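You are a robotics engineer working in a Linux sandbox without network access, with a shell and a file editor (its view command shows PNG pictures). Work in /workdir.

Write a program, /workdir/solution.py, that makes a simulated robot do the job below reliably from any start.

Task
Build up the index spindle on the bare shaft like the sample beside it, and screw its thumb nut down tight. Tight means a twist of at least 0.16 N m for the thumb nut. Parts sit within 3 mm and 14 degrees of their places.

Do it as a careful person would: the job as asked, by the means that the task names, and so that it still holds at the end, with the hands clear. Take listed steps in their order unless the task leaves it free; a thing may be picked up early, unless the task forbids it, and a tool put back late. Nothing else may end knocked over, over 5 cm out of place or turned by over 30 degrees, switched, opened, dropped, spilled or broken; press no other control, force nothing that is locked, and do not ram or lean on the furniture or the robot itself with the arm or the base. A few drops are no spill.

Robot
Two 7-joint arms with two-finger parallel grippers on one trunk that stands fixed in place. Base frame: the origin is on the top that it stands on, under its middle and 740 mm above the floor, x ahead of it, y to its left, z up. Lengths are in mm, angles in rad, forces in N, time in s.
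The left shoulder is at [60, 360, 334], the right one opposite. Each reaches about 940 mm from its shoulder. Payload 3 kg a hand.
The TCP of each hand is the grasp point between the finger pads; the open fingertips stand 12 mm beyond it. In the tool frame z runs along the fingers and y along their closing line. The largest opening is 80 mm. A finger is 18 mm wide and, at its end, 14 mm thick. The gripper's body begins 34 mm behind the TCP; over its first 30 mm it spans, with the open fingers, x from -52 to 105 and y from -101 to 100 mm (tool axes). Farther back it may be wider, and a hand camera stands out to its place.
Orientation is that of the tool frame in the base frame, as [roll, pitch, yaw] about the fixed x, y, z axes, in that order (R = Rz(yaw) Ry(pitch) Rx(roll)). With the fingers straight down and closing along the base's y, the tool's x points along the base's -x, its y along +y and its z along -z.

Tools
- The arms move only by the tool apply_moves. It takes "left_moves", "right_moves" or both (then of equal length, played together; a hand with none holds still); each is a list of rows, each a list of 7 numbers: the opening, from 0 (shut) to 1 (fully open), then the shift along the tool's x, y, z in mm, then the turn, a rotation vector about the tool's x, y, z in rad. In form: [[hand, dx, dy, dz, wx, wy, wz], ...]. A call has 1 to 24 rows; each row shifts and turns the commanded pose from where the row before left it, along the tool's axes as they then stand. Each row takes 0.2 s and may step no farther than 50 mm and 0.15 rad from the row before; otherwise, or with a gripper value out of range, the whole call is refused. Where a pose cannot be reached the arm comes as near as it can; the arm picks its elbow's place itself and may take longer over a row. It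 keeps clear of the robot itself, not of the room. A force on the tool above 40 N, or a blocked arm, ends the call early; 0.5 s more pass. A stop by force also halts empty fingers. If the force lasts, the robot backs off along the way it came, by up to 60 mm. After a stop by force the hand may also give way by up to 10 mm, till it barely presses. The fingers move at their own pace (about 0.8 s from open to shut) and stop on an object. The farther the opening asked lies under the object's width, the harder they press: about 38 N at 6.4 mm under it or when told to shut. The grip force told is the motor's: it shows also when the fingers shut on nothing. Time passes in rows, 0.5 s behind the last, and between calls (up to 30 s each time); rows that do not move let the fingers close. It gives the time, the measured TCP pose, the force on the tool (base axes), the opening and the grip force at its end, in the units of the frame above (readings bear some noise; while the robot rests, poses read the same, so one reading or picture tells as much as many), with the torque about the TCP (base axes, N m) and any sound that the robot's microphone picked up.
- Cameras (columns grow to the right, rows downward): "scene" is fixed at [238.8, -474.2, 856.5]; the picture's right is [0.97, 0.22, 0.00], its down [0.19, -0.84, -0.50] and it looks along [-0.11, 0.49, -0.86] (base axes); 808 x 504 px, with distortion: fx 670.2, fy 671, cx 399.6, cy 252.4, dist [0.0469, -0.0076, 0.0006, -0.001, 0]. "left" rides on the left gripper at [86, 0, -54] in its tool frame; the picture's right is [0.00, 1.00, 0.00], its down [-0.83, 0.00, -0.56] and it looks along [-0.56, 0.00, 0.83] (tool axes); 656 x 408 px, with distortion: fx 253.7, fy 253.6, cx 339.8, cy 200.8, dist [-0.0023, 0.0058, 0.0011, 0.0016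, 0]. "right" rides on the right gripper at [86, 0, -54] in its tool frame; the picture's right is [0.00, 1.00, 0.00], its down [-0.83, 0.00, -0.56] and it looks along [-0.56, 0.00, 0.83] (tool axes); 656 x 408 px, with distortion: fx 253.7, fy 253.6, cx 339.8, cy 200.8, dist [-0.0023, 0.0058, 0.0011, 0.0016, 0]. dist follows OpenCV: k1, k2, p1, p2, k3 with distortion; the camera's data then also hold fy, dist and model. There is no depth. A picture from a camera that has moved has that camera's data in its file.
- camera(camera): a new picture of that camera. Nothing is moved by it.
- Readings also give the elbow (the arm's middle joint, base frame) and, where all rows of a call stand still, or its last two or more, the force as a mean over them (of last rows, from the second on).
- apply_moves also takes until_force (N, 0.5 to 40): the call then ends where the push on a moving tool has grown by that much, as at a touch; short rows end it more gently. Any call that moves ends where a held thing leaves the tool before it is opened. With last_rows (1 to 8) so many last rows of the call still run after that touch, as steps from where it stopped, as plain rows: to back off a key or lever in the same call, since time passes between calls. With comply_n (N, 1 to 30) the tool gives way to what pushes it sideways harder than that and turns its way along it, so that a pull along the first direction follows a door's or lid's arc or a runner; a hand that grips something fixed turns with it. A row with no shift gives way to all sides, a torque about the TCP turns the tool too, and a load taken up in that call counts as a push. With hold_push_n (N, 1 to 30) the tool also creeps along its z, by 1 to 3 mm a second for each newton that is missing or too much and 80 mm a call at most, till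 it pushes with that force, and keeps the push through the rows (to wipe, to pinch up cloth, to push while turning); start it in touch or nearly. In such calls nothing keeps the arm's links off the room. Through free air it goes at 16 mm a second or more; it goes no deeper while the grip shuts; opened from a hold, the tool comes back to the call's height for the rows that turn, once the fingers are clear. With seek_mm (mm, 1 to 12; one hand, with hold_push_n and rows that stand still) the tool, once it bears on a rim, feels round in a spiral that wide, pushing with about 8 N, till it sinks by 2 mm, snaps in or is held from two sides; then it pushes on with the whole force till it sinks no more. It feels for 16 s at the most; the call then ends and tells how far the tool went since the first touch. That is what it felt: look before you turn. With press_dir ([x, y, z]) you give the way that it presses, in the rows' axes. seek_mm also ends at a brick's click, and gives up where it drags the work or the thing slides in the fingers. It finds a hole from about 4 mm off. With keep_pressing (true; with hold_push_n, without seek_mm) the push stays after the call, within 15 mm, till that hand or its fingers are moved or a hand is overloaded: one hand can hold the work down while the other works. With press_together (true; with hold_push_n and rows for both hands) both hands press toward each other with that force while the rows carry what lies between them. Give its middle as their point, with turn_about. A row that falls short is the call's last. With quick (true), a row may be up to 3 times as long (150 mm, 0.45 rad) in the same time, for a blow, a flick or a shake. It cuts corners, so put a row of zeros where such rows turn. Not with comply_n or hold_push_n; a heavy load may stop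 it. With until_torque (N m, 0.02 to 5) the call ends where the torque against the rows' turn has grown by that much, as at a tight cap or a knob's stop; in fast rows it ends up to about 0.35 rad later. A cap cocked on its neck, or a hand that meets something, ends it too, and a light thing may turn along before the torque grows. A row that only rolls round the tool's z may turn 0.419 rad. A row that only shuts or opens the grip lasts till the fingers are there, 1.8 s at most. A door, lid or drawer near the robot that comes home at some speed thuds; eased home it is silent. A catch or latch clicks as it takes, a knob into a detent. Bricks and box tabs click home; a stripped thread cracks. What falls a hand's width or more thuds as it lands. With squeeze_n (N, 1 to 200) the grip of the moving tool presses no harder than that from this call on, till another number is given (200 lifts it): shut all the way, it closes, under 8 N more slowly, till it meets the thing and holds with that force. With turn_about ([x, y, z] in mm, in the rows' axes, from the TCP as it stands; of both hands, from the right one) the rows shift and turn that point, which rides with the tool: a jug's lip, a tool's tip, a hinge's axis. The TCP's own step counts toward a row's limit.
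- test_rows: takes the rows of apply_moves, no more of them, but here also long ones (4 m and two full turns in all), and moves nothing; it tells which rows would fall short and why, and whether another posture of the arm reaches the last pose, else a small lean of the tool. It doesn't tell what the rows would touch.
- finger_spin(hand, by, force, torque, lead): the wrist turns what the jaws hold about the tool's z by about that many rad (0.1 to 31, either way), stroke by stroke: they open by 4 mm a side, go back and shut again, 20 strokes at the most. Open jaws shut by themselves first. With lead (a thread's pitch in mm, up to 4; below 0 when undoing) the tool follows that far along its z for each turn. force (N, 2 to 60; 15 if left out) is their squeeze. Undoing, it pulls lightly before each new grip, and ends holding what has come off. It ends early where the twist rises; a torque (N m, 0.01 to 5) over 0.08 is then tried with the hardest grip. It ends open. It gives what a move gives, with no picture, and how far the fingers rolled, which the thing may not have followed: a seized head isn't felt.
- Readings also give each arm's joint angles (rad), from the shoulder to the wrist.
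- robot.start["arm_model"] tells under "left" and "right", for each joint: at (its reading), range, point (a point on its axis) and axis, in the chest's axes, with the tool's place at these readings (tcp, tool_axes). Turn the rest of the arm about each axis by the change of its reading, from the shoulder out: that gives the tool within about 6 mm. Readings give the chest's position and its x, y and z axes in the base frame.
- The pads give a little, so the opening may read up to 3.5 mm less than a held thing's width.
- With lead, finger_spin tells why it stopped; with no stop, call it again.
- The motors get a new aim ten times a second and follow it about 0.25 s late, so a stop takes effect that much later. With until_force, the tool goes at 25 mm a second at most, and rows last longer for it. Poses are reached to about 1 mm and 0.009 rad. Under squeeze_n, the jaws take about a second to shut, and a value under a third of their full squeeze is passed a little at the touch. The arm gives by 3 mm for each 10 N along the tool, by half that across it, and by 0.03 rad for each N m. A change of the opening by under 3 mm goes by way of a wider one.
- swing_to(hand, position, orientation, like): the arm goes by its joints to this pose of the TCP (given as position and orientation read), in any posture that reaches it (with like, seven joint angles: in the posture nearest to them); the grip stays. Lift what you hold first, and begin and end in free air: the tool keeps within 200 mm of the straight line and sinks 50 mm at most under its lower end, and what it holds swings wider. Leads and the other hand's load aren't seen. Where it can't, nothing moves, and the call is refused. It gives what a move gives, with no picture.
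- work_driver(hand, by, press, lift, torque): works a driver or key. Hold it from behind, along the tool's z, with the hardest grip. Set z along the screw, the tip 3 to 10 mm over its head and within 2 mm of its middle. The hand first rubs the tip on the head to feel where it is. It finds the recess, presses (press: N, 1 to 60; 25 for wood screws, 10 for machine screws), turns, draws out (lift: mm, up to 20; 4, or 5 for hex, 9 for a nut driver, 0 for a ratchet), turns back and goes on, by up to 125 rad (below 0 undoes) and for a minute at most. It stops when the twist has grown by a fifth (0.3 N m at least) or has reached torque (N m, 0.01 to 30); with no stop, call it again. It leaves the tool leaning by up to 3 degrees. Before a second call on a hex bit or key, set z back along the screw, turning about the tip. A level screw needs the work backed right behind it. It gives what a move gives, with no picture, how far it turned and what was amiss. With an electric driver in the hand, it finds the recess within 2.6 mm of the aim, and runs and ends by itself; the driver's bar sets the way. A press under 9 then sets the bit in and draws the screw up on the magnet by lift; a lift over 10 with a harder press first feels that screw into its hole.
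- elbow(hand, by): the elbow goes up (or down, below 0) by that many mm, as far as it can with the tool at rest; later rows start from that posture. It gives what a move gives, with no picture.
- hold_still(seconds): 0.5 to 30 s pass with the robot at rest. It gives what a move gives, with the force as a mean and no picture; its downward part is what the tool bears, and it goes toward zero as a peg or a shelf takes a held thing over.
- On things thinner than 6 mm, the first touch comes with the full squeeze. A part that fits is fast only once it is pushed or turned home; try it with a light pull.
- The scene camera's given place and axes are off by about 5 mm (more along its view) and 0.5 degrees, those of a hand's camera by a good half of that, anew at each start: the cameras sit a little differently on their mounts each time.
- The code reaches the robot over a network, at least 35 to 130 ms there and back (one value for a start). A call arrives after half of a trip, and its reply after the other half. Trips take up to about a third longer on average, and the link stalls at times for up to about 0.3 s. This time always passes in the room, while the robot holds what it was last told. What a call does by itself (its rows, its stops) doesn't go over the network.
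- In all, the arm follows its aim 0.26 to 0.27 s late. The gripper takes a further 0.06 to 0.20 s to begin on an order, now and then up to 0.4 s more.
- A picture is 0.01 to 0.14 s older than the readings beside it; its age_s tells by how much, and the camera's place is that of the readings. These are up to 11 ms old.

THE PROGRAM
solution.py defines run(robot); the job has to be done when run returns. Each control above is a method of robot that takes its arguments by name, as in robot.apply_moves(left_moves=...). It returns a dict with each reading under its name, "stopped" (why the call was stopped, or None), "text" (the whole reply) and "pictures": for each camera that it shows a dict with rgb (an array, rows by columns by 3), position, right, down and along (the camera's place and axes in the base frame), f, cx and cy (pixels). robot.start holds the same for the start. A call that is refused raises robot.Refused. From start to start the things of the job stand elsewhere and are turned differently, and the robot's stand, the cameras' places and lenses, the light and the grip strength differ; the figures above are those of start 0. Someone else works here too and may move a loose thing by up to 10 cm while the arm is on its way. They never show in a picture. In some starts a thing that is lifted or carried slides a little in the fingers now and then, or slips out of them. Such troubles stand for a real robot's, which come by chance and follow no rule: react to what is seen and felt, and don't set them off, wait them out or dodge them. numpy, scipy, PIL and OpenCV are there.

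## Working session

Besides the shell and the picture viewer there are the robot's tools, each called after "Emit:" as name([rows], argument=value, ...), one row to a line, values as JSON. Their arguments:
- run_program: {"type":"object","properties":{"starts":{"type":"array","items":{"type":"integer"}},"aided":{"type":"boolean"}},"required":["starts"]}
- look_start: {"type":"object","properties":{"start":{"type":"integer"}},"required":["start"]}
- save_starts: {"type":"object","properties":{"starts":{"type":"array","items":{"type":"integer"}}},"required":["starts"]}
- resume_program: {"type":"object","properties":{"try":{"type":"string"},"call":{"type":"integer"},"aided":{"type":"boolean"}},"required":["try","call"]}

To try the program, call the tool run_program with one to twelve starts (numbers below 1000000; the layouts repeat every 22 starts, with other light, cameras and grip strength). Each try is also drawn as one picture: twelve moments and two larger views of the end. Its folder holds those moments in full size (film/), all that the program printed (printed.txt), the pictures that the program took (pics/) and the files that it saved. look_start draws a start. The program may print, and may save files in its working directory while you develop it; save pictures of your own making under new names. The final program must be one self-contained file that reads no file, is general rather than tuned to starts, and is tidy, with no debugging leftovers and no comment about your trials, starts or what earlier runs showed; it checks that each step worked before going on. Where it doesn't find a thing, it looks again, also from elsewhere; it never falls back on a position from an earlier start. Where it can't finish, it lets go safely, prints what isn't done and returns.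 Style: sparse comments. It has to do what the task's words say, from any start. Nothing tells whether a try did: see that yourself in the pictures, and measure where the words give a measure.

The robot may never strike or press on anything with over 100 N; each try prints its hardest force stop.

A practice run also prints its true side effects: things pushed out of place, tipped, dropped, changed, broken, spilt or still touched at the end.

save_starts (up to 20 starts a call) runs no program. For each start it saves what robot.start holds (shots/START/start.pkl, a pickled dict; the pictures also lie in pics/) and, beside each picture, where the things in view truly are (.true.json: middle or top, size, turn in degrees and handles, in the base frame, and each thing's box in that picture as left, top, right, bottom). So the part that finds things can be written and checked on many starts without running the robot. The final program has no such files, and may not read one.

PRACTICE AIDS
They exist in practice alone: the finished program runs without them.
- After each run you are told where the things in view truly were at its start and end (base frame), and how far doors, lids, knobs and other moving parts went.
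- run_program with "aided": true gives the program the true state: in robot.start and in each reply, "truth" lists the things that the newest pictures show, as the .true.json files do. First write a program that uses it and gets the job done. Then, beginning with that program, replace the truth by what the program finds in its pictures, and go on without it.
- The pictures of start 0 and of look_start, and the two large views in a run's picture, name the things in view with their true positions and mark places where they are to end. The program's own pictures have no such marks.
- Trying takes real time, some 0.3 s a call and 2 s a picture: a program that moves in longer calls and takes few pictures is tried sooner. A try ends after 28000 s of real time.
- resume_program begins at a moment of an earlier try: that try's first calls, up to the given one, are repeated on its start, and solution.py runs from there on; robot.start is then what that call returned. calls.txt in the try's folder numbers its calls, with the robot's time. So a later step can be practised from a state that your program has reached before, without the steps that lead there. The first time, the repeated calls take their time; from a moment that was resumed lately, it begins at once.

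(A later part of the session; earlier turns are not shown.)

```bash
cd /workdir/dev; cat s_job.py
```

```text
# ---------------------------------------------------------------- the job

TWIST, TORQUE_NOISE = 0.185, 0.02
NUDGES = [(0, 0, 0), (0, 0, 0), (0, 0, 0.1), (0, 0, -0.1), (1.2, 0, 0), (-1.2, 0, 0), (0, 1.2, 0), (0, -1.2, 0),
          (0, 0, 0.2), (0, 0, -0.2), (2.5, 0, 0), (-2.5, 0, 0), (0, 2.5, 0), (0, -2.5, 0)]


class Slipped(Exception):
    """The part has left the fingers."""


class Job:
    def __init__(self, robot):
        self.bench = Bench(wall=max(robot.start[f"{hand}_position"][0] for hand in HANDS) + 30)
        self.arms = Arms(robot, self.bench)
        self.eyes = Eyes(self.arms, self.bench)
        self.tight = False

    def build(self):
        self.eyes.survey()
        for part in self.bench.parts:
            self.fit(part)
        self.tighten(self.bench.parts[-1])

    def fit(self, part):
        """Brings a part onto the shaft, whatever happens to it on the way."""
        for _ in range(60):
            if part.pose is None:
                self.eyes.find(part, self.arms.hand)
            if self.bench.is_home(part):
                part.fitted = True
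                return
            plan = self.approach(part)
            way = plan and self.way_for(part, plan)
            held = way and self.take(part, plan)
            if held:
                try:
                    self.deliver(part, plan, held, way)
                except Slipped:
                    self.let_go(plan.hand, plan.grasp.opening)
                    part.pose = None
        raise Stuck(f"the {part.name} didn't get onto the shaft")

    def approach(self, part):
        """Brings a hand over the part. Gives the plan that suits what is seen from there, if there is one."""
        arms, bench, eyes = self.arms, self.bench, self.eyes
        plan = bench.plan(part, {hand: arms.joints(hand) for hand in HANDS})
        if plan is None:
            part.pose, part.failed, part.dead_ends = None, (), part.dead_ends + 1
            if part.dead_ends > 5:
                raise Stuck(f"the {part.name} lies where neither hand can take it")
            return None
        hand, before = plan.hand, part.pose
        if hand not in eyes.calibrated:
            eyes.calibrate(hand)
        arms.make_way(hand)
        arms.grip(hand, plan.grasp.opening)
        if not (arms.travel(hand, plan.joints) and arms.move(hand, plan.grasp.way_out(part)[1])):
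            return part.rule_out(plan)
        view = eyes.look(hand)
        for other in bench.parts:
            if other is not part and not other.fitted:
                eyes.notice(other, [view])
        if not (eyes.notice_on_shaft(part, view) if bench.on_shaft(part) else eyes.notice(part, [view], True)):
            part.rule_out(plan)
            part.pose = None
            return None
        grasp = plan.grasp.following(part, before)
        if grasp is None:
            return None
        for goal in range(plan.goal, -1, -1):
            ways = list(bench.ways(part, hand, grasp, goal, np.clip(plan.merit - 6, 1, 8), arms.joints(hand)[None]))
            if ways:
                return max(ways, key=lambda way: way.merit)
        return part.rule_out(plan)

    def way_for(self, part, plan):
        """A way to carry the part that the arm can really follow, if there is one."""
        at, hover, _ = plan.grasp.way_out(part)
        for way in self.bench.carrying_ways(part, plan, self.arms.joints(plan.hand)):
            if self.arms.can_follow(plan.hand, [hover, at, *way, plan.down]):
                return way
        return part.rule_out(plan)

    def take(self, part, plan):
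        """Grips the part. Gives its pose in the tool's frame, or None with the hand back above it."""
        arms, hand, grasp = self.arms, plan.hand, plan.grasp
        at, hover, _ = grasp.way_out(part)
        if arms.move(hand, hover) and arms.move(hand, (0.5 * (at[0] + hover[0]), at[1])) and arms.move(hand, at, 3, until_force=8):
            width = arms.grip(hand, 0) + 1.3
            if abs(width - grasp.width) < 3 or plan.goal == ASIDE and width > 8:
                return self.eyes.in_grip(part, self.eyes.look(hand)) if plan.goal == SHAFT else grasp.held(part)
            arms.grip(hand, grasp.opening)
        arms.move(hand, hover)
        return part.rule_out(plan)

    def carry(self, hand, pose, step=20.0, **options):
        """A move with a part in the hand."""
        width = self.arms.read(hand, "grip_width")
        arrived = self.arms.move(hand, pose, step, **options)
        if "left the tool" in (self.arms.readings["stopped"] or "") or self.arms.read(hand, "grip_width") < min(width - 5, 15):
            raise Slipped
        return arrived

    def deliver(self, part, plan, held, way):
        """Takes the gripped part to its goal, or else back to where it was."""
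        hand, passed, in_sight = plan.hand, plan.grasp.way_out(part)[:1], True
        while way and self.carry(hand, way[0]):
            passed.append(way.pop(0))
        if not way and plan.goal != SHAFT:
            part.set_downs += 1
            return self.set_down(part, plan, held, plan.down)
        if not way:
            view = self.eyes.look(hand)
            held = self.eyes.in_hand(part, view, held)
            in_sight = self.eyes.check_spindle(view)
            if in_sight and (self.start_nut if part is self.bench.parts[-1] else self.thread)(part, hand, held):
                self.let_go(hand, plan.grasp.opening)
                return self.eyes.inspect(part, hand)
            self.carry(hand, at_height(self.arms.pose(hand), plan.over[0][2]), 8)
        for pose in passed[:0:-1]:
            self.carry(hand, pose)
        part.rule_out(plan)
        self.set_down(part, plan, held, passed[0])
        if not in_sight:
            self.eyes.find_spindle(hand)

    def set_down(self, part, plan, held, down):
        arms, hand = self.arms, plan.hand
        self.carry(hand, at_height(down, down[0][2] + 12), until_force=10)
        self.carry(hand, at_height(down, down[0][2] - 1.5), 1.3, until_force=4)
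        part.pose = compose(arms.pose(hand), held)
        arms.grip(hand, plan.grasp.opening)
        arms.move(hand, backed(arms.pose(hand)), 15)
        if not self.eyes.notice(part, [self.eyes.look(hand)], True):
            part.pose = None

    def lower(self, part, hand, held, start, end, nudge=(0, 0, 0)):
        """Takes the held part down the shaft between two heights; gives the height that its underside gets to."""
        axis = compose(self.arms.pose(hand), held)[1][:, 0]
        flat = self.bench.spindle[2] + nudge[2] if part.shape.keyed else np.arctan2(axis[1], axis[0])
        p, R = self.bench.onto_shaft(part, held, flat)[0]
        p = p + R @ (*nudge[:2], 0) - CARRY * UP
        # The flat leaves the thread less room on its side of the bore.
        aside = ring(0.8 * part.shape.keyed * (start > TIP), 0, flat)
        self.carry(hand, at_height(self.arms.pose(hand), p[2] + start))
        self.carry(hand, (p + aside + start * UP, R))
        self.carry(hand, (p + end * UP, R), 1.2, until_force=8)
        return compose(self.arms.pose(hand), held)[0][2]

    def thread(self, part, hand, held):
        """Slides a sleeve over the shaft's shoulder, trying round where it catches; false if it doesn't go on."""
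        height = TIP
        for nudge in NUDGES:
            height = self.lower(part, hand, held, height + 3, SHOULDER_TOP - 9, nudge)
            if height < SHOULDER_TOP - 5:
                pose = self.arms.pose(hand)
                self.carry(hand, at_height(pose, max(pose[0][2] - height + part.seat + 1, PALM_LIMIT)), 2.5, until_force=10)
                return True
        return False

    def start_nut(self, nut, hand, held):
        """Sets the nut on the start of its thread; false if it doesn't go on."""
        for _ in range(3):
            if self.lower(nut, hand, held, TIP + 3, TIP - 7.5) > TIP - 4:
                self.arms.call("apply_moves", **{f"{hand}_moves": [[0] * 7] * 2}, hold_push_n=8, seek_mm=4,
                               press_dir=(-self.arms.pose(hand)[1][2]).tolist())
            if compose(self.arms.pose(hand), held)[0][2] < TIP - 4:
                return True
        return False

    def let_go(self, hand, opening):
        """Opens the hand and takes it up clear of the shaft."""
        self.arms.grip(hand, opening)
        clear = backed(self.arms.pose(hand), 20)
        self.arms.move(hand, clear, 10)
        self.arms.move(hand, at_height(clear, max(clear[0][2], TIP + 45)))

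    def tighten(self, nut):
        """Spins the nut down to its seat and then pulls it tight."""
        if not any(self.work_nut(nut, self.spin) and self.work_nut(nut, self.pull_tight) for _ in range(5)):
            raise Stuck("the thumb nut didn't come tight")
        self.tight = True

    def work_nut(self, nut, action):
        """Does something with a hand round the nut; true if that went well and the nut then shows on its seat."""
        hand = self.reach_nut(nut)
        done = action(hand, nut)
        self.let_go(hand, NUT_OPENING)
        if not self.eyes.inspect(nut, hand):
            nut.fitted = False
            self.fit(nut)
        return done and nut.pose[0][2] < nut.seat + 2

    def reach_nut(self, nut):
        """Puts an open hand round the nut, upright and with room to roll."""
        arms, bench = self.arms, self.bench
        lift = (nut.pose[0][2] + 15) * UP
        for hand, q in bench.spinning_postures((*bench.spindle[:2], 0) + lift, {hand: arms.joints(hand) for hand in HANDS})[:8]:
            if hand not in self.eyes.calibrated:
                self.eyes.calibrate(hand)
            arms.make_way(hand)
            arms.grip(hand, NUT_OPENING)
            at = (*bench.spindle[:2], 0) + lift, tool_pose(hand, q)[1]
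            if arms.travel(hand, q) and arms.can_follow(hand, [at, (at[0], at[1] @ rot(2, -STROKE))]):
                if arms.move(hand, backed(at, 20)) and arms.move(hand, at, 3, until_force=8):
                    return hand
                self.let_go(hand, NUT_OPENING)
        raise Stuck("no hand got round the thumb nut")

    def spin(self, hand, nut):
        """Spins the nut on with a light grip that gives way sideways, so that the base stays put; true once it bears."""
        arms, lead = self.arms, PITCH * STROKE / (2 * np.pi)
        (p, R), posture = arms.pose(hand), arms.joints(hand)
        for n in range(1, int((nut.pose[0][2] - nut.seat) / lead) + 8):
            if not arms.roll(hand, -STROKE, 0.41):
                break
            arms.grip(hand, 0, squeeze=12)
            if not arms.roll(hand, STROKE, 0.31, until_torque=0.08, comply_n=1.5):
                return True
            arms.grip(hand, NUT_OPENING)
            # Follows the nut down, and takes back the elbow, which wanders toward the post as the hand rolls.
            arms.swing(arms.space(hand), follow(hand, posture, p - n * lead * UP, R))
        return False

    def pull_tight(self, hand, nut):
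        """Turns the nut in small steps, pressing down on it; true once the twist is reached beyond the readings' noise."""
        arms, twists = self.arms, []
        arms.roll(hand, -STROKE / 2, 0.41)
        arms.grip(hand, 0, comply_n=1.5)
        while len(twists) < 24:
            arms.roll(hand, 0.036, 0.02, sink=0 if twists else 2.5)
            twists.append(arms.read(hand, "torque")[2])
            if any(np.mean(twists[-n:]) - 3.5 * TORQUE_NOISE / np.sqrt(n) > TWIST for n in range(1, len(twists) + 1)):
                return True
        return False

    def withdraw(self):
        """Sets down what may still be held and leaves the hand open, well above the work."""
        arms, hand = self.arms, self.arms.hand
        if arms.opening[hand] == 0 and arms.read(hand, "grip_width") > 5:
            arms.move(hand, at_height(arms.pose(hand), 15), 5, until_force=5)
        self.let_go(hand, max(arms.opening[hand], arms.read(hand, "grip_width") + 16 * (arms.opening[hand] == 0)))
        arms.move(hand, at_height(arms.pose(hand), max(arms.pose(hand)[0][2], 220)))


def run(robot):
    job = Job(robot)
    try:
        job.build()
    except (Stuck, robot.Refused) as trouble:
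        print(f"Stopped: {trouble}.")
    with suppress(robot.Refused):
        job.withdraw()
    undone = [f"the {part.name} isn't on the shaft" for part in job.bench.parts if not part.fitted]
    undone += ["the thumb nut isn't tight"] * (not job.tight)
    print(f"Not done: {', '.join(undone)}." if undone else "The spindle is built and its thumb nut is tight.")
```

```bash
cd /workdir/dev; cat s_kin.py
```

```text
"""Builds the index spindle like its sample and tightens the thumb nut."""
from contextlib import suppress
from dataclasses import dataclass, replace
from functools import cached_property, partial
from itertools import permutations, product, takewhile

import cv2
import numpy as np
from scipy import ndimage
from scipy.optimize import least_squares
from scipy.spatial.transform import Rotation

# ---------------------------------------------------------------- arm model

HANDS = ("left", "right")
OTHER = {"left": "right", "right": "left"}
SIDE = {"left": 1.0, "right": -1.0}
SHOULDER = {h: np.array([60.0, 360.0 * SIDE[h], 334.0]) for h in HANDS}
SIGN = {"left": np.array([-1.0, 1, -1, 1, -1, 1, -1]), "right": np.ones(7)}
Q_LO = np.array([-2.862, -1.728, -2.862, 0.105, -2.862, -0.576, -3.648])
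Q_HI = np.array([2.862, 1.728, 2.862, 3.037, 2.862, 3.124, 2.077])
LEVER = np.array([500.0, 550, 400, 500, 220, 240, 110])
UPPER = np.array([82.5, 0, 316])
FORE = np.array([-82.5, 0, 384])
WRIST_OFFSET, TOOL_LENGTH = 88.0, 207.0
CAMERA_AT, CAMERA_ALONG = np.array([86.0, 0, -54]), np.array([-0.56, 0, 0.83])
UP = np.array([0.0, 0, 1])
PARK = np.array([-1.57, 0.1, 0, 1.75, 0, 1.6, 0])


def rot(axis, angle):
    c, s = np.cos(angle), np.sin(angle)
    i, j = (axis + 1) % 3, (axis + 2) % 3
    R = np.zeros(np.shape(angle) + (3, 3))
    R[..., axis, axis] = 1
    R[..., i, i] = R[..., j, j] = c
    R[..., i, j], R[..., j, i] = -s, s
    return R


def wrap(angle):
    return (angle + np.pi) % (2 * np.pi) - np.pi


def rotvec(R):
    return Rotation.from_matrix(R).as_rotvec()


def turned(vector):
    return Rotation.from_rotvec(vector).as_matrix()


def compose(a, b):
    return a[0] + a[1] @ b[0], a[1] @ b[1]


def relative(a, b):
    """The pose b in the frame of the pose a."""
    return a[1].T @ (b[0] - a[0]), a[1].T @ b[1]


def tool_axes(yaw, pitch=0.0):
    """Fingers down, the camera looking toward `yaw`; a positive pitch raises the camera."""
    return rot(2, yaw) @ np.diag([-1.0, 1, -1]) @ rot(1, pitch)


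def forward(hand, q):
    """Axes and origins of the links; the last of each is the tool's."""
    a = np.asarray(q, float) * SIGN[hand]
    R = [rot(2, a[..., 0])]
    for j in range(1, 7):
        R.append(R[-1] @ rot(1 if j % 2 else 2, a[..., j]))
    shoulder = np.broadcast_to(SHOULDER[hand], a.shape[:-1] + (3,))
    elbow = shoulder + R[2] @ UPPER
    wrist = elbow + R[3] @ FORE
    flange = wrist - WRIST_OFFSET * R[5][..., 0]
    return R, [shoulder, shoulder, elbow, elbow, wrist, flange, flange + TOOL_LENGTH * R[6][..., 2]]


def tool_pose(hand, q):
    R, at = forward(hand, q)
    return at[6], R[6]


def limit_room(q):
    return np.minimum(q - Q_LO, Q_HI - q).min(-1)


def postures(hand, p, R, step=0.05):
    """All joint solutions for a tool pose, sampled along the last joint."""
    q7 = np.arange(Q_LO[6], Q_HI[6], step) * SIGN[hand][6]
    R6 = R @ rot(2, -q7)
    wrist = p - TOOL_LENGTH * R[:, 2] + WRIST_OFFSET * R6[:, :, 0]
    v = np.einsum("nji,nj->ni", R6, SHOULDER[hand] - wrist)
    a, b = np.linalg.norm(UPPER), np.linalg.norm(FORE)
    c = (a * a + b * b - (v * v).sum(1)) / (2 * a * b)
    q4 = np.pi + np.arcsin(UPPER[0] / a) - np.arcsin(FORE[0] / b) - np.arccos(np.clip(c, -1, 1))
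    u = -FORE - rot(1, -q4) @ UPPER
    sine = -v[:, 1] / u[:, 0]
    real = (abs(c) < 1) & (abs(sine) < 1)
    first = np.arcsin(np.clip(sine, -1, 1))
    middle, found = (Q_LO + Q_HI) / 2, []
    for q5 in (first, np.pi - first):
        q6 = np.arctan2(u[:, 0] * np.cos(q5), u[:, 2]) - np.arctan2(v[:, 0], v[:, 2])
        R3 = R6 @ rot(1, -q6) @ rot(2, -q5) @ rot(1, -q4)
        for s in (1, -1):
            q1 = np.arctan2(s * R3[:, 1, 2], s * R3[:, 0, 2])
            q2 = s * np.arccos(np.clip(R3[:, 2, 2], -1, 1))
            q3 = np.arctan2(s * R3[:, 2, 1], -s * R3[:, 2, 0])
            q = wrap(np.stack([q1, q2, q3, q4, q5, q6, q7], 1) * SIGN[hand] - middle) + middle
            found.append(q[real & (limit_room(q) > 0)])
    return np.concatenate(found)


def follow(hand, q, p, R, rounds=4):
    """The joints after a short tool move to (p, R) with the least joint motion."""
    q = np.array(q, float)
    for _ in range(rounds):
        axes, at = forward(hand, q)
        w = np.stack([axes[j][..., 1 if j % 2 else 2] * SIGN[hand][j] for j in range(7)], -2)
        pivots = np.stack([at[j] for j in (0, 0, 0, 2, 4, 4, 5)], -2)
        J = np.concatenate([np.cross(w, at[6][..., None, :] - pivots) / 300, w], -1)
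        spin = 0.5 * np.cross(np.swapaxes(axes[6], -1, -2), np.swapaxes(R, -1, -2)).sum(-2)
        error = np.concatenate([(p - at[6]) / 300, spin], -1)
        gram = np.swapaxes(J, -1, -2) @ J + 1e-4 * np.eye(6)
        q = q + (J @ np.linalg.solve(gram, error[..., None]))[..., 0]
    return q


# ---------------------------------------------------------------- clearance and paths

def ball_row(a, b, n, radius):
    return [[*c, radius] for c in np.linspace(a, b, n)]


LINK_BALLS = [np.array(b, float) for b in (
    [[0, -75, 0, 56], [0, -45, -70, 56], [0, 0, 0, 58]],
    [[0, 75, 0, 56], [0, 45, 70, 56]] + ball_row([0, 0, 120], [0, 0, 240], 3, 58),
    ball_row([0, -57, 0], [0, 57, 0], 3, 57) + [[-50, 35, -45, 57]],
    [[-50, -35, 45, 57]] + ball_row([-82.5, 0, 90], [-82.5, 0, 180], 3, 57),
    [[0, 40, -160, 45], [0, 72, -115, 35], [0, 85, -65, 34], [0, 78, 0, 53], [0, 15, 0, 52]],
    [[0, 0, -35, 50], [45, 0, -15, 50], [88, -8, 0, 50], [0, 0, 25, 48]],
    [[0, 0, -135, 46], [0, -58, -122, 36], [0, 58, -122, 36], [-36, 0, -62, 22], [92, 0, -64, 20], [0, 0, -8, 30]]
    + ball_row([0, -72, -65], [0, 72, -65], 5, 34))]
RADII = np.concatenate([b[:, 3] for b in LINK_BALLS])
LINK = np.concatenate([[j] * len(b) for j, b in enumerate(LINK_BALLS)])
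HAND_BODY = np.array(
    [[0, 0, -150, 46], [0, 0, -100, 32], [92, 0, -64, 19]]
    + [[x, side * y, z, 19] for x in (-16, 16) for side in (-1, 1) for y, z in ((40, -136), (50, -118), (72, -118))]
    + [[28 * np.cos(a), 28 * np.sin(a), -125, 17] for a in np.arange(8) * np.pi / 4]
    + ball_row([36, 0, -93], [70, 0, -77], 4, 8) + ball_row([0, -72, -84], [0, 72, -84], 7, 24)
    + [b for x in (-12, 12) for b in ball_row([x, -95, -40], [x, 95, -40], 17, 6)]
    + [b for z in (-52, -69, -86) for b in ball_row([0, -84, z], [0, 84, z], 11, 18.5)]
    + [[-45, y, z, 9] for y in (-10, 10) for z in (-52, -64, -76)])
FINGER = np.array([[x, y, z, 6.5] for x in (-3.5, 3.5) for y, z in ((7, 6), (7, -3), (13, -14), (20, -26))])
POLE, PLATE = (0, 0, 19, 2000), ([-105, -26, 86], [73, 26, 110])
FEET = [(0, 0, 51, 47), (0, 0, 47, 66), (0, 0, 33, 90)] + [post for x, y, _ in SHOULDER.values() for post in (
    (x, y, 102, 151, (0, 0), 0, 33), (x, y, 76, 140), (x, y, 66, 334), (x - 62, y, 0, 16, (93, 95)), (x - 60, y, 0, 75, (80, 80)))]


def hand_balls(opening):
    finger = FINGER + [0, opening / 2, 0, 0]
    return np.vstack([HAND_BODY, finger, finger * [1, -1, 1, 1]])


def arm_balls(hand, q):
    (R, at), mirror = forward(hand, np.atleast_2d(q)), (1, -SIDE[hand], 1)
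    return np.concatenate([at[j][:, None] + b[:, :3] * mirror @ R[j].transpose(0, 2, 1) for j, b in enumerate(LINK_BALLS)], 1)


def to_post(c, x, y, radius, top, half=(0, 0), yaw=0.0, bottom=-1e3):
    """Distance to an upright cylinder, or to a slab with the given half sides and rounded by `radius`."""
    across = c[..., :2] - (x, y)
    if any(half):
        across = abs(across @ rot(2, yaw)[:2, :2]) - half
        across, radius = np.maximum(across, 0), radius - np.minimum(np.maximum(across[..., 0], across[..., 1]), 0)
    side, above = np.hypot(across[..., 0], across[..., 1]) - radius, np.maximum(c[..., 2] - top, bottom - c[..., 2])
    return np.hypot(np.maximum(side, 0), np.maximum(above, 0)) + np.minimum(np.maximum(side, above), 0)


def to_box(c, low, high):
    d = np.maximum(low - c, c - np.array(high))
    return np.linalg.norm(np.maximum(d, 0), axis=-1) + np.minimum(d.max(-1), 0)


def between_balls(a, ra, b, rb):
    square = (a * a).sum(-1)[..., None] + (b * b).sum(-1)[..., None, :] - 2 * a @ np.swapaxes(b, -1, -2)
    return (np.sqrt(np.maximum(square, 0)) - ra[:, None] - rb).min((-1, -2))


class Space:
    """What one arm has to keep clear of: the room, the robot and the things (see to_post)."""

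    def __init__(self, hand, other_q, wall, things, opening):
        self.hand, self.wall, self.things, self.balls = hand, wall, things, hand_balls(opening)
        other = arm_balls(OTHER[hand], other_q)[0]
        near = abs(other[:, 1]) < 560
        self.other, self.other_radii = other[near], RADII[near]

    def cell(self, c):
        """Distance to the wall, the robot's post and the room's far sides."""
        return np.minimum.reduce([self.wall - c[..., 0], c[..., 0] + 400, 1030 - abs(c[..., 1]), to_post(c, *POLE),
                                  np.maximum(540 - abs(c[..., 1]), c[..., 2] - 330), to_box(c, *PLATE)])

    def hand_room(self, p, R):
        c = p[..., None, :] + self.balls[:, :3] @ np.swapaxes(R, -1, -2)
        floor = c[..., 2] + 99 * (np.arange(len(self.balls)) >= len(HAND_BODY))
        d = np.minimum.reduce([self.cell(c), floor] + [to_post(c, *post) for post in FEET + self.things])
        return (d - self.balls[:, 3]).min(-1)

    def arm_room(self, q):
        """The least distance of the arm above the hand to anything, with some allowance."""
        c = arm_balls(self.hand, q)
        upper, near, far = (LINK >= 1) & (LINK <= 5), LINK <= 1, LINK >= 4
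        above = c[..., 2] - np.where(far, 0, 100)
        low = far & (c[..., 2] - RADII < 150) & upper
        if low.any():
            above[low] = np.minimum.reduce([above[low]] + [to_post(c[low], *post) for post in FEET + self.things])
        columns = [to_post(c[:, far], x, y, 58, z) for x, y, z in SHOULDER.values()]
        # Near its own shoulder the arm swerves in a way that can't be foreseen, so room counts for less there.
        folded = between_balls(c[:, far], RADII[far], c[:, near], RADII[near])
        return np.minimum.reduce([
            (np.minimum(self.cell(c[:, upper]), above[:, upper]) - RADII[upper]).min(1) - 8,
            (np.minimum(*columns) - RADII[far]).min(1) - 4,
            folded - np.clip(folded - 6, 0, 22),
            between_balls(c[:, LINK >= 2], RADII[LINK >= 2], self.other, self.other_radii) - 13])

    def travel_room(self, q):
        """For each posture, the room of the hand, of the arm, over the bench and off the joints' limits."""
        p, R = tool_pose(self.hand, q)
        return np.stack([self.hand_room(p, R), self.arm_room(q), p[:, 2] - 45, 400 * limit_room(q) + 10], 1)


def joint_distance(a, b):
    return np.linalg.norm((a - b) * LEVER, axis=-1)


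def plan_path(space, start, goal, rng, margin):
    """Joint waypoints from start to goal (two growing trees, then shortcuts), or None."""
    ends = np.array([start, goal])
    at_ends = space.travel_room(ends) - 2

    def free_part(a, b):
        q = np.linspace(a, b, int(joint_distance(a, b) / 14) + 2)[1:]
        need = np.minimum(margin, (at_ends + 0.06 * joint_distance(q[:, None], ends)[..., None]).min(1))
        bad = np.flatnonzero((space.travel_room(q) < need).any(1))
        return (b, True) if not len(bad) else (q[bad[0] - 3] if bad[0] >= 5 else None, False)

    def sample():
        kind, end = rng.random(), ends[rng.integers(2)]
        if kind < 0.3:
            lean, bend = rng.uniform([-1.05, 2.4], [-0.75, 2.7])  # folded back, so that it can pass the wall
            return np.array([rng.uniform(-1.2, 1.2), lean, 0, bend, 0, np.pi - lean - bend, end[6] / 2])
        if kind < 0.65:
            p = rng.uniform([100, -350, 150], [380, 350, 520])
            q = postures(space.hand, p, tool_axes(rng.uniform(-np.pi, np.pi)), 0.15)
            if len(q):
                return q[np.argmin(joint_distance(q, end) + rng.uniform(0, 900, len(q)))]
        q = start + rng.random() * (goal - start) + rng.normal(size=7) * rng.uniform(0.1, 0.8)
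        return np.clip(q, Q_LO + 0.05, Q_HI - 0.05)

    def grow(tree, target):
        nearest = min(tree, key=lambda branch: joint_distance(branch[-1], target))
        q, arrived = free_part(nearest[-1], target)
        if q is not None:
            tree.append(nearest + [q])
        return q, arrived

    if free_part(start, goal)[1]:
        return [start, goal]
    trees = [[start]], [[goal]]
    for n in range(400):
        q, _ = grow(trees[n % 2], sample())
        if q is not None and grow(trees[1 - n % 2], q)[1]:
            path = trees[0][-1] + trees[1][-1][-2::-1]
            break
    else:
        return None
    for _ in range(40):
        if len(path) < 3:
            break
        i, j = sorted(rng.choice(len(path) - 1, 2, replace=False))
        a, b = (path[k] + rng.random() * (path[k + 1] - path[k]) for k in (i, j))
        if free_part(a, b)[1]:
            path = path[:i + 1] + [a, b] + path[j + 1:]
    short = [path.pop(0)]
    while path:
        k = next((k for k in range(len(path) - 1, 0, -1) if free_part(short[-1], path[k])[1]), 0)
        short.append(path[k])
        path = path[k + 1:]
    return short
```

```bash
cd /workdir/dev; cat s_plan.py
```

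```text
def trace(poses, step=20.0, turn=0.12):
    """Evenly spaced poses along the straight legs between the given ones."""
    out = [poses[0]]
    for (a, A), (b, B) in zip(poses, poses[1:]):
        w = rotvec(A.T @ B)
        n = int(max(np.linalg.norm(b - a) / step, np.linalg.norm(w) / turn)) + 1
        out += [(a + (b - a) * t, A @ turned(w * t)) for t in np.arange(1, n + 1) / n]
    return out


def plain_postures(hand, p, R):
    """Solutions that don't twist the upper arm or the wrist round or reach behind the post, thinned out."""
    q = postures(hand, p, R, 0.017)
    elbow, wrist = (forward(hand, q)[1][j] * (1, SIDE[hand], 1) for j in (2, 4))
    in_front = (wrist[:, 1] > 0) | (np.cross(elbow, wrist)[:, 2] < 0)
    q = q[in_front & (abs(q[:, 2]) < 2.4) & (abs(q[:, 4]) < 2.1) & (q[:, 0] > -1.0) & (limit_room(q) > 0.04)]
    return q[np.unique(np.round(q[:, [0, 2, 4]] / 0.2), axis=0, return_index=True)[1]]


def twist(q):
    return np.maximum(abs(q[:, 2]) - 1.2, 0) + np.maximum(abs(q[:, 4]) - 1.0, 0)


def is_parked(q):
    return joint_distance(q, PARK) < 200


AMPLE = 20.0


def rate(space, poses, q=None, merit=AMPLE, least=1.0):
    """Follows the poses from the postures q (by default from all). Gives the first and last joints and
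    the merit, about the least room in mm, which is -inf for the postures that don't come up to `least`."""
    poses = trace(poses)
    hand_room = space.hand_room(*map(np.array, zip(*poses))).min()
    if q is None:
        q = plain_postures(space.hand, *poses[0]) if 2 * hand_room >= least else np.empty((0, 7))
    first, q = q, q.copy()
    merit = np.minimum(merit, np.full(len(q), 2 * hand_room))
    for pose in poses:
        merit[merit < least] = -np.inf
        alive = np.isfinite(merit)
        if not alive.any():
            break
        j = follow(space.hand, q[alive], *pose, 2)
        pace, q[alive] = abs(j - q[alive]).max(1), j
        merit[alive] = np.minimum.reduce([merit[alive], space.arm_room(j), 140 * limit_room(j) - 3, 22 - 6 * twist(j), 30 - 60 * pace])
    return first, q, np.where(merit < least, -np.inf, merit)


# ---------------------------------------------------------------- the things

TIP, SHOULDER_TOP, COLLAR_TOP = 112.0, 97.0, 36.0
BASE_HALF, BASE_TOP = (40.0, 50.0), 20.0
LOW, HOVER, CARRY = 30.0, 50.0, TIP + 14
PALM_LIMIT = TIP - 29
LABEL = np.array(list(product((39.0, 43.0), (-47.0, 47.0), (0.0, 32.0))))  # on the sample's base
PITCH, NUT_OPENING, STROKE = 1.25, 42.0, 2.4
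ASIDE, STAGE, SHAFT = range(3)  # where a part is taken: to a clear spot as it lies, to one upright, or onto the shaft


@dataclass(eq=False)
class Part:
    name: str
    colour: str
    shape: Shape
    tips: float  # how far the fingertips stay above the underside
    reversible: bool = False
    seat: float = 0.0
    pose: tuple = None  # at the middle of the underside; None while it isn't known where the part is
    fitted: bool = False
    set_downs: int = 0
    failed: tuple = ()  # the places, hands and tool axes with which it couldn't be taken
    dead_ends: int = 0  # how often no way to take it was found

    @property
    def centre(self):
        return self.pose[0] + self.pose[1][:, 2] * self.shape.height / 2

    @property
    def upright(self):
        return self.pose[1][2, 2] > 0.99

    @property
    def flat(self):
        return np.arctan2(self.pose[1][1, 0], self.pose[1][0, 0])

    def cloud(self, pose=None):
        at, R = pose or self.pose
        return at + self.shape.cloud @ R.T

    def rule_out(self, plan):
        self.failed += ((self.centre, plan.hand, plan.grasp.axes),)

    def failures(self, hand):
        """The tool axes with which this hand couldn't take the part where it lies now."""
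        return [R for at, tried, R in self.failed if tried == hand and np.linalg.norm(at - self.centre) < 10]

    def seated(self, plate):
        return np.array([*plate[:2], self.seat]), rot(2, plate[2])

    def posts(self, pose=None):
        at, R = pose or self.pose
        if R[2, 2] > 0.99:
            sectors = [(r, min(spread, np.pi / 2), top) for r, _, top, spread in self.shape.solids]
            return [(*(at - r * np.cos(spread) * R[:, 0])[:2], r * np.sin(spread), at[2] + top + 1) for r, spread, top in sectors]
        cloud = self.cloud(pose)
        middle = (cloud.min(0) + cloud.max(0))[:2] / 2
        return [(*middle, np.linalg.norm(cloud[:, :2] - middle, axis=1).max(), cloud[:, 2].max())]


def spindle_parts():
    whole = np.pi
    return [Part("pulley", "grey", Shape([(19.2, 0, 20, whole)], 6.2, 4.8, waist=1.8), 7.0, reversible=True),
            Part("disc", "grey", Shape([(12, 0, 13.8, whole), (27.5, 0, 1.6, whole)], 6.2, 4.8, (19.5, 25, 1.15)), 4.5),
            Part("spacer", "blue", Shape([(11.1, 0, 14, whole)], 6.25), 3.0, reversible=True),
            Part("flag", "red", Shape([(12, 0, 13.8, whole), (27.8, 0, 1.5, whole / 3)], 6.2, 4.8), 4.5),
            Part("thumb nut", "yellow", Shape([(13.95, 4, 14, whole), (8, 0, 4, whole)], 4.35), 3.0)]


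def stack(parts):
    """Gives the parts their seats on the shaft in this order, from the bottom up."""
    for n, part in enumerate(parts):
        part.seat = COLLAR_TOP + sum(round(below.shape.height) for below in parts[:n])
    return list(parts)


def backed(pose, by=HOVER):
    return pose[0] - by * pose[1][:, 2], pose[1]


def at_height(pose, z):
    return np.array([*pose[0][:2], z]), pose[1]


def yaw_of(R):
    return np.arctan2(-R[0, 1], R[1, 1])


@dataclass(eq=False)
class Grasp:
    axes: np.ndarray
    offset: np.ndarray  # of the TCP from the part's centre
    width: float
    slant: float = 1.0  # the way in: 0 from straight above, 1 along the fingers

    @classmethod
    def upright(cls, part, R, shift=0.0, rise=0.0, slant=1.0):
        offset = shift * R[:, 0] - 6 * R[:, 2]
        offset[2] = part.tips + rise - part.shape.height / 2 - 12 * R[2, 2] + 9 * abs(R[2, 0])
        return cls(R, offset, 2 * part.shape.solids[0][0], slant)

    @classmethod
    def around(cls, part, R, across, deep):
        """A grasp with the axes R on whatever of the part lies between the fingers."""
        y = cls(R, -R @ (across, 0, deep), 0).between_fingers(part)[1]
        return cls(R, -R @ (across, -(y.min() + y.max()) / 2, deep), np.ptp(y))

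    @classmethod
    def aligned(cls, part, R, across, deep):
        """The same, with the axes turned so that the fingers close along the part's axis or square to it."""
        along = (R[:, 1] @ part.pose[1][:, 2]) * part.pose[1][:, 2]
        closing = along if along @ along > 0.5 else R[:, 1] - along
        side = np.cross(closing, R[:, 2])
        return cls.around(part, np.stack([v / np.linalg.norm(v) for v in (side, closing, np.cross(side, closing))], 1), across, deep)

    @property
    def opening(self):
        return self.width + 16

    @property
    def pitch(self):
        return np.arcsin(self.axes[2, 0])

    def way_out(self, part):
        """The poses at the part, hovering over it and at carrying height."""
        p, R = part.centre + self.offset, self.axes
        out = -R[:, 2] * [self.slant, self.slant, 1]
        hover = p + HOVER * out / np.linalg.norm(out), R
        hang = p[2] - part.pose[0][2] if part.upright else 40
        return [(p, R), hover, at_height(hover, max(CARRY + hang, hover[0][2]))]

    def held(self, part):
        return relative((part.centre + self.offset, self.axes), part.pose)

    def between_fingers(self, part):
        """The tool coordinates of those points of the part that the closing fingers may meet."""
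        at, R = self.held(part)
        points = at[:, None] + R @ part.shape.skin.T
        return points[:, (abs(points[0]) < 10.3) & (points[2] < 13.3)]

    def bite(self, part):
        """How far within the pads' rims the part is touched from both sides."""
        x, y, z = self.between_fingers(part)
        near, far = y < y.min() + 0.1, y > y.max() - 0.1
        facing = (np.hypot(x[near, None] - x[far], z[near, None] - z[far]) < 2).any(1)
        return np.max(8.5 - np.maximum(abs(x), abs(z - 3.5))[near][facing], initial=-2) if z.min() > -30 else -2

    def tip_height(self, part):
        R = self.axes
        return (part.centre + self.offset)[2] + 12 * R[2, 2] - 9 * abs(R[2, 0]) - (self.width / 2 + 22) * abs(R[2, 1])

    def following(self, part, before):
        """This grasp for a part that was thought to lie at another pose; None if the two differ much."""
        old, new = before[1][:, 2], part.pose[1][:, 2]
        shift = np.linalg.norm(part.centre - before[0] - old * part.shape.height / 2)
        new = new * (np.sign(old @ new) if part.reversible else 1)
        tilt = turned(np.cross(old, new))
        return replace(self, axes=tilt @ self.axes, offset=tilt @ self.offset) if shift < 15 and old @ new > 0.98 else None


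class RoughGrasp(Grasp):
    """A grasp askew to the part, which may turn between the fingers as they shut."""

    def bite(self, part):
        x, _, z = -self.offset @ self.axes
        return 6 - max(abs(x), abs(z - 3.5)) if self.between_fingers(part)[2].min() > -30 else -2


class Rake(Grasp):
    """The jaws wide open with the part beside one finger, which draws it out of a corner as they shut."""
    opening = 80.0

    @classmethod
    def beside(cls, part, R, across, deep, aside):
        grasp = cls.around(part, R, across, deep)
        return replace(grasp, offset=grasp.offset + np.clip(aside, -1, 1) * (37 - grasp.width / 2) * R[:, 1])

    def bite(self, part):
        x, _, z = -self.offset @ self.axes
        return min(6 - max(abs(x) - 9, z - 12), 9) if self.between_fingers(part)[2].min() > -30 else -2


def release_height(part, held, pitch):
    """The TCP's height at which a held part touches the bench, or else the least that the hand needs."""
    up = tool_axes(0, pitch)[2]
    return max(-(part.cloud(held) @ up).min(), 3 + (HAND_BODY[:, 3] - HAND_BODY[:, :3] @ up).max())


def righting(part, held):
    """The tool's pitch at which a held part is best let go, and the margin (rad) with which it then falls upright.
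    A part that is upside down is first only laid on its side, unless a wide rim comes down first."""
    axis = held[1][:, 2]
    wanted = (np.arctan2(axis[0], -axis[2]) + 1.15) % (np.pi if part.reversible else 2 * np.pi) - 1.15
    steady = 1.25 if (part.shape.cloud @ (tool_axes(0, wanted - 1.2)[2] @ held[1])).min() < -25 else 0.85
    pitch = np.clip(wanted, -0.55, np.clip(wanted - steady + 0.35, 0.8, 1.42))
    if abs(axis[1]) > 0.5:
        return pitch, -1.0
    if part.pose[1][2, 2] < -0.9 and steady < 1:
        pitch = wanted - 1.72
        return pitch, 0.05 * (part.shape.solids[0][0] + 6 - drop_height(part, held, pitch))
    return pitch, steady - abs(wanted - pitch)


def drop_height(part, held, pitch):
    """How high the middle of a held part is when it is let go."""
    return release_height(part, held, pitch) + tool_axes(0, pitch)[2] @ (held[0] + held[1][:, 2] * part.shape.height / 2)


@dataclass
class Plan:
    merit: float
    hand: str
    grasp: Grasp
    goal: int
    joints: np.ndarray  # at carrying height over the part
    over: tuple
    down: tuple


class Bench:
    """What is known of the work place, and the ways that follow from it."""

    def __init__(self, wall):
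        self.parts, self.wall = stack(spindle_parts()), wall
        self.rng = np.random.default_rng(0)
        self.spindle = self.sample = None  # x, y and the way that the shaft's flat faces

    def things(self, without=None, shaft=True):
        if self.spindle is None:
            return [(200, 0, 0, TIP + 10, (250, 450))]
        (x, y, yaw), (u, v, way) = self.spindle, self.sample
        things = [(x, y, 0, BASE_TOP + 1, BASE_HALF, yaw), (x, y, 18, COLLAR_TOP), (u, v, 1, BASE_TOP + 4, BASE_HALF, way)]
        things += [(*placed(LABEL, self.sample).mean(0)[:2], 0, LABEL[-1, 2], np.ptp(LABEL[:, :2], axis=0) / 2, way)]
        things += [(*screw[:2], 3.5, screw[2]) for screw in placed(SCREWS, self.spindle)] + [(x, y, 6, TIP)] * shaft
        things += [(*axis, r + 2.5, top + 2) for part in self.parts for *axis, r, top in part.posts(part.seated(self.sample))]
        return things + [post for part in self.parts if part.pose and part is not without for post in part.posts()]

    def move_spindle(self, place):
        """Enters the spindle's place, taking along what is on it."""
        old, new = ((np.array([x, y, 0]), rot(2, flat)) for x, y, flat in (self.spindle, place))
        for part in self.parts:
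            if part.pose and self.on_shaft(part):
                part.pose = compose(new, relative(old, part.pose))
        self.spindle = place

    def space(self, hand, opening, without=None, shaft=True):
        return Space(hand, PARK, self.wall, self.things(without, shaft), opening)

    def on_shaft(self, part):
        return np.linalg.norm(part.pose[0][:2] - self.spindle[:2]) < 10

    def is_home(self, part):
        """Whether the part is on its seat; the nut only has to rest on its thread."""
        top = TIP - 3 if part.seat > SHOULDER_TOP else part.seat + 2.5
        return self.on_shaft(part) and part.upright and part.seat - 4 < part.pose[0][2] < top

    def levels(self, spot):
        """The heights on which a part may rest round this spot."""
        return [0.0] + [BASE_TOP for x, y, yaw in (self.spindle, self.sample) if to_post(spot, x, y, 0, TIP, BASE_HALF, yaw) < 15]

    def has_room(self, part, pose):
        """Whether a loose part could lie at this pose."""
        cloud = part.cloud(pose)
        solids = FEET[:1] + [post for x, y, z in SHOULDER.values() for post in ((x, y, 70, z), (x - 62, y, 0, 16, (90, 92)))]
        solids += [post for x, y, yaw in (self.spindle, self.sample) for post in ((x, y, 0, BASE_TOP, BASE_HALF, yaw), (x, y, 18, COLLAR_TOP))]
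        borne = cloud[:, 2].min() < 5 or len(self.levels(cloud.mean(0))) > 1
        return borne and cloud[:, 0].max() < self.wall + 12 and min(to_post(cloud, *solid).min() for solid in solids) > -6

    def lookalikes(self, part):
        """Point clouds of the other things that may have the part's colour."""
        drums = [(0, 0, 53, 0, 66)] + [(*plate[:2], *size) for plate in (self.spindle, self.sample)
                                       for size in ((20, BASE_TOP, COLLAR_TOP), (8, COLLAR_TOP, TIP))]
        angles = np.arange(12) * np.pi / 6
        clouds = [np.vstack([ring(r, z, angles) for z in heights]) + (x, y, 0) for x, y, r, *heights in drums]
        clouds += [placed(LABEL, self.sample)] + [other.cloud(other.seated(self.sample)) for other in self.parts]
        return clouds + [other.cloud() for other in self.parts if other.fitted or other.pose and other is not part and other.colour == part.colour]

    def free_spots(self, part):
        """A few clear places in the open part of the bench between the spindle and the wall, the best first."""
        middle = np.array([(self.spindle[0] + self.wall) / 2 - 20, 0, 0])
        spots = middle + np.mgrid[-80:41:20, -200:201:20, :1].reshape(3, -1).T
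        clear = np.minimum.reduce([to_post(spots, *thing) for thing in self.things(part)])
        cost = np.linalg.norm(spots - middle, axis=1) + 8 * np.maximum((70 if part.upright else 100) - clear, 0)
        cost += 8 * np.maximum(125 - np.linalg.norm(spots[:, :2] - self.spindle[:2], axis=1), 0)
        chosen = []
        for k in np.argsort(cost):
            if len(chosen) < 5 and clear[k] > 45 and all(np.linalg.norm(spots[k] - spot) > 55 for spot in chosen):
                chosen.append(spots[k])
        return chosen

    def onto_shaft(self, part, held, flat):
        """The tool's poses over the shaft and at its lowest, for the held part upright and facing `flat`."""
        R = rot(2, flat) @ held[1].T
        pose = (*self.spindle[:2], 0) - R @ held[0], R
        return at_height(pose, pose[0][2] + CARRY), at_height(pose, max(pose[0][2] + part.seat, PALM_LIMIT))

    def endings(self, part, grasp, goal):
        """The ways (over, down) in which a part taken with this grasp may be brought to its goal."""
        held, yaw = grasp.held(part), yaw_of(grasp.axes)
        needed = [self.spindle[2] - part.flat] if part.shape.keyed and part.upright else []
        if goal == SHAFT:
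            return [self.onto_shaft(part, held, part.flat + turn) for turn in needed or (0.0, 1.4, -1.4)]
        if goal == STAGE:
            pitch = righting(part, held)[0]
            turns = needed + [0.0, 0.7, -0.7, 1.4, -1.4] + ([] if part.upright else [2.1, -2.1, 2.8, -2.8])
        else:
            pitch, turns = grasp.pitch, self.rng.permutation([0.7, -0.7, 1.4, -1.4, 2.1, -2.1, 2.8, -2.8])
        heights = grasp.way_out(part)[2][0][2], release_height(part, held, pitch)
        return [[(spot + z * UP, tool_axes(yaw + turn, pitch)) for z in heights] for spot, turn in product(self.free_spots(part), turns)]

    def ways(self, part, hand, grasp, goal, least, q=None):
        """The plans for taking the part with this grasp, from above or from the hovering postures q."""
        space = self.space(hand, grasp.opening, part, shaft=not self.on_shaft(part))
        at, hover, up = grasp.way_out(part)
        first, last, merit = rate(space, [up] * (q is None) + [hover, at, hover, up], q, least=least)
        if not np.isfinite(merit).any():
            return
        ending = self.space(hand, grasp.opening, part, shaft=goal != SHAFT)
        for over, down in self.endings(part, grasp, goal):
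            if 2 * ending.hand_room(*down) < least:
                continue
            _, joints, total = rate(space, [up, over], last, merit, least)
            total = rate(ending, [over, down, backed(down)], joints, total, least)[2]
            for k in np.flatnonzero(np.isfinite(total)):
                yield Plan(total[k], hand, grasp, goal, first[k], over, down)
            least = max(least, total.max() + 1.5)
            if least > merit.max():
                return

    def carrying_ways(self, part, plan, q):
        """Ways from the part's place to over its goal. The first stays low as far as it can, so that
        a part that slips doesn't fall far; the last is at full height."""
        (at, hover, up), held = plan.grasp.way_out(part), plan.grasp.held(part)
        space, ending = (self.space(plan.hand, plan.grasp.opening, part, shaft) for shaft in (True, plan.goal != SHAFT))

        def is_free(pose):
            cloud = part.cloud(compose(pose, held))
            return space.hand_room(*pose) > 12 and min(to_post(cloud, *post).min() for post in FEET + space.things) > 15

        lifted = at[0] + (hover[0] - at[0]) * LOW / HOVER, at[1]
        stations = trace([lifted, at_height(plan.over, lifted[0][2] if plan.goal == SHAFT else plan.down[0][2] + LOW)])
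        low = list(takewhile(is_free, stations))
        for k in range(len(low) - 1, 1, -3):
            way = [lifted, low[k]] + [at_height(low[k], up[0][2]), plan.over] * (k < len(stations) - 1)
            _, last, merit = rate(space, [hover, at, *way], q[None])
            if rate(ending, [way[-1], plan.down, backed(plan.down)], last, merit)[2][0] > min(plan.merit - 2, 6):
                yield way
                break
        yield [hover, up, plan.over]

    def usual_grasps(self, part, joints):
        """The options (cost, hand, grasp, goal) for an upright part."""
        options, on_shaft = [], self.on_shaft(part)
        pitches = (0.0,) if on_shaft else (0.0, 0.25, -0.25, 0.5, -0.45)
        for hand, pitch, yaw in product(HANDS, pitches, np.radians(np.arange(0, 360, 10))):
            grasp = Grasp.upright(part, tool_axes(yaw, pitch))
            cost = 20 * abs(pitch) + 3 * is_parked(joints[hand]) - 0.2 * np.trace(tool_pose(hand, joints[hand])[1].T @ grasp.axes)
            cost += 4 * len(part.failures(hand))
            options.append((cost + 10 + 8 * part.set_downs, hand, grasp, STAGE))
            if 0 <= pitch < 0.3 and not on_shaft:
                options.append((cost, hand, grasp, SHAFT))
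        return options

    def hand_room(self, part, grasps):
        """For many grasps, the hand's room at the part and on its way up."""
        space = self.space("right", max(grasp.opening for grasp in grasps), part)
        room = np.array([2 * grasp.tip_height(part) - 3 for grasp in grasps])
        for leg in range(3):
            hopeful = np.flatnonzero(room > -3)
            for chunk in np.array_split(hopeful, len(hopeful) // 500 + 1) if len(hopeful) else ():
                poses = zip(*(grasps[k].way_out(part)[leg] for k in chunk))
                room[chunk] = np.minimum(room[chunk], space.hand_room(*map(np.array, poses)))
        return room

    def breed(self, part, make, low, high, drawback=lambda grasp: 0.0):
        """The best grasp of each direction and its cost, bred from random ones. `make` takes the tool's
        axes and more numbers, which lie between low and high."""
        low, high = np.array([-np.pi, -0.6, *low]), np.array([np.pi, 1.05, *high])
        draws = self.rng.uniform(low, high, (2000, len(low)))
        for spread in (0.25, 0.15, 0.08, 0.04, 0):
            grasps = [make(tool_axes(*draw[:2]), *draw[2:]) for draw in draws]
            room, bite = self.hand_room(part, grasps), np.array([grasp.bite(part) for grasp in grasps])
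            costs = 6 * np.maximum(3 - bite, 0) + 6 * np.maximum(1 - room, 0) - 0.7 * bite - 2 * np.minimum(room, 5)
            costs += [drawback(grasp) for grasp in grasps]
            order, directions = np.argsort(costs), np.round([(yaw_of(grasp.axes), grasp.pitch) for grasp in grasps] / np.array(0.15))
            kept = order[np.sort(np.unique(directions[order], axis=0, return_index=True)[1])[:120]]
            steps = self.rng.normal(size=(8 * len(kept), len(low))) * spread * np.r_[0.4, 0.4, (high - low)[2:]]
            draws = np.vstack([draws[kept], np.clip(np.repeat(draws[kept], 8, 0) + steps, low, high)])
        return [(costs[k], grasps[k]) for k in kept if room[k] > 0.5 and bite[k] > 2.3]

    def tight_grasps(self, part):
        """Options for an upright part in a narrow place."""
        bred = self.breed(part, partial(Grasp.upright, part), [-9, 0, 0], [9, 6, 2])
        return [(cost, hand, grasp, STAGE) for cost, grasp in bred for hand in HANDS]

    def tipped_grasps(self, part, goal, make):
        """Options for a part that isn't upright."""
        def drawback(grasp):
            pitch, margin = righting(part, grasp.held(part))
            falling = 30 * max(0.3 - margin, 0) - 3 * margin + 0.3 * drop_height(part, grasp.held(part), pitch)
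            return 40 * abs(grasp.axes[2, 1]) + 3 * abs(grasp.pitch) + (goal == STAGE) * falling

        bred = self.breed(part, partial(make, part), [-8, 0], [8, 14], drawback)
        return [(cost, hand, grasp, goal) for cost, grasp in bred for hand in HANDS
                if abs(grasp.axes[2, 1]) < 0.15 and (goal == ASIDE or righting(part, grasp.held(part))[1] > 0)]

    def raking_grasps(self, part):
        """Options for a part that the fingers can't get round."""
        bred = self.breed(part, partial(Rake.beside, part), [-13, 0, -1.5], [13, 16, 1.5])
        return [(cost, hand, grasp, ASIDE) for cost, grasp in bred for hand in HANDS]

    def choose(self, part, joints, options, enough):
        """The plan with the best merit for its cost; the search ends once no more than `enough` can be won."""
        best, best_score = None, -np.inf
        for cost, hand, grasp, goal in sorted(options, key=lambda option: option[0]):
            least = max(1.0, best_score + cost + 1.5)
            if least > enough:
                break
            if all(np.trace(R.T @ grasp.axes) < 2.9 for R in part.failures(hand)):
                for plan in self.ways(part, hand, grasp, goal, least):
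                    score = plan.merit - cost - 0.0005 * joint_distance(plan.joints, joints[hand])
                    if score > best_score:
                        best, best_score = plan, score
        return best

    def plan(self, part, joints):
        """A good way to take the part, near the arms' present joints if possible, or None."""
        choose = partial(self.choose, part, joints)
        if part.upright:
            plan = choose(self.usual_grasps(part, joints), AMPLE)
            if self.on_shaft(part) or plan and plan.merit > 6:
                return plan
            plan = max(filter(None, (plan, choose(self.tight_grasps(part), 9))), key=lambda plan: plan.merit, default=None)
        else:
            kinds = (STAGE, Grasp.aligned), (ASIDE, Grasp.aligned), (ASIDE, RoughGrasp.around)
            plan = next(filter(None, (choose(self.tipped_grasps(part, *kind), 6) for kind in kinds)), None)
        return plan or (None if self.on_shaft(part) else choose(self.raking_grasps(part), 6))

    def spinning_postures(self, spot, joints):
        """Hands and joints for hovering over the nut, to go down round it and roll back by a stroke; the best first."""
        options = []
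        for hand, yaw in product(HANDS, np.arange(12) * np.pi / 6):
            poses = [(spot + z * UP, tool_axes(yaw + share * STROKE)) for z, share in ((50, 0), (0, 0), (0, 0.5), (0, 1))]
            q, _, merit = rate(self.space(hand, NUT_OPENING, self.parts[-1], shaft=False), poses)
            costs = 6 * abs(q[:, 2]) + 20 * q[:, 3] + 3 * is_parked(joints[hand]) - 3 * np.cos(yaw + STROKE / 2) - merit
            options += [(costs[k], hand, q[k]) for k in np.argsort(costs)[:1] if merit[k] > 0]
        return [option[1:] for option in sorted(options, key=lambda option: option[0])]
```

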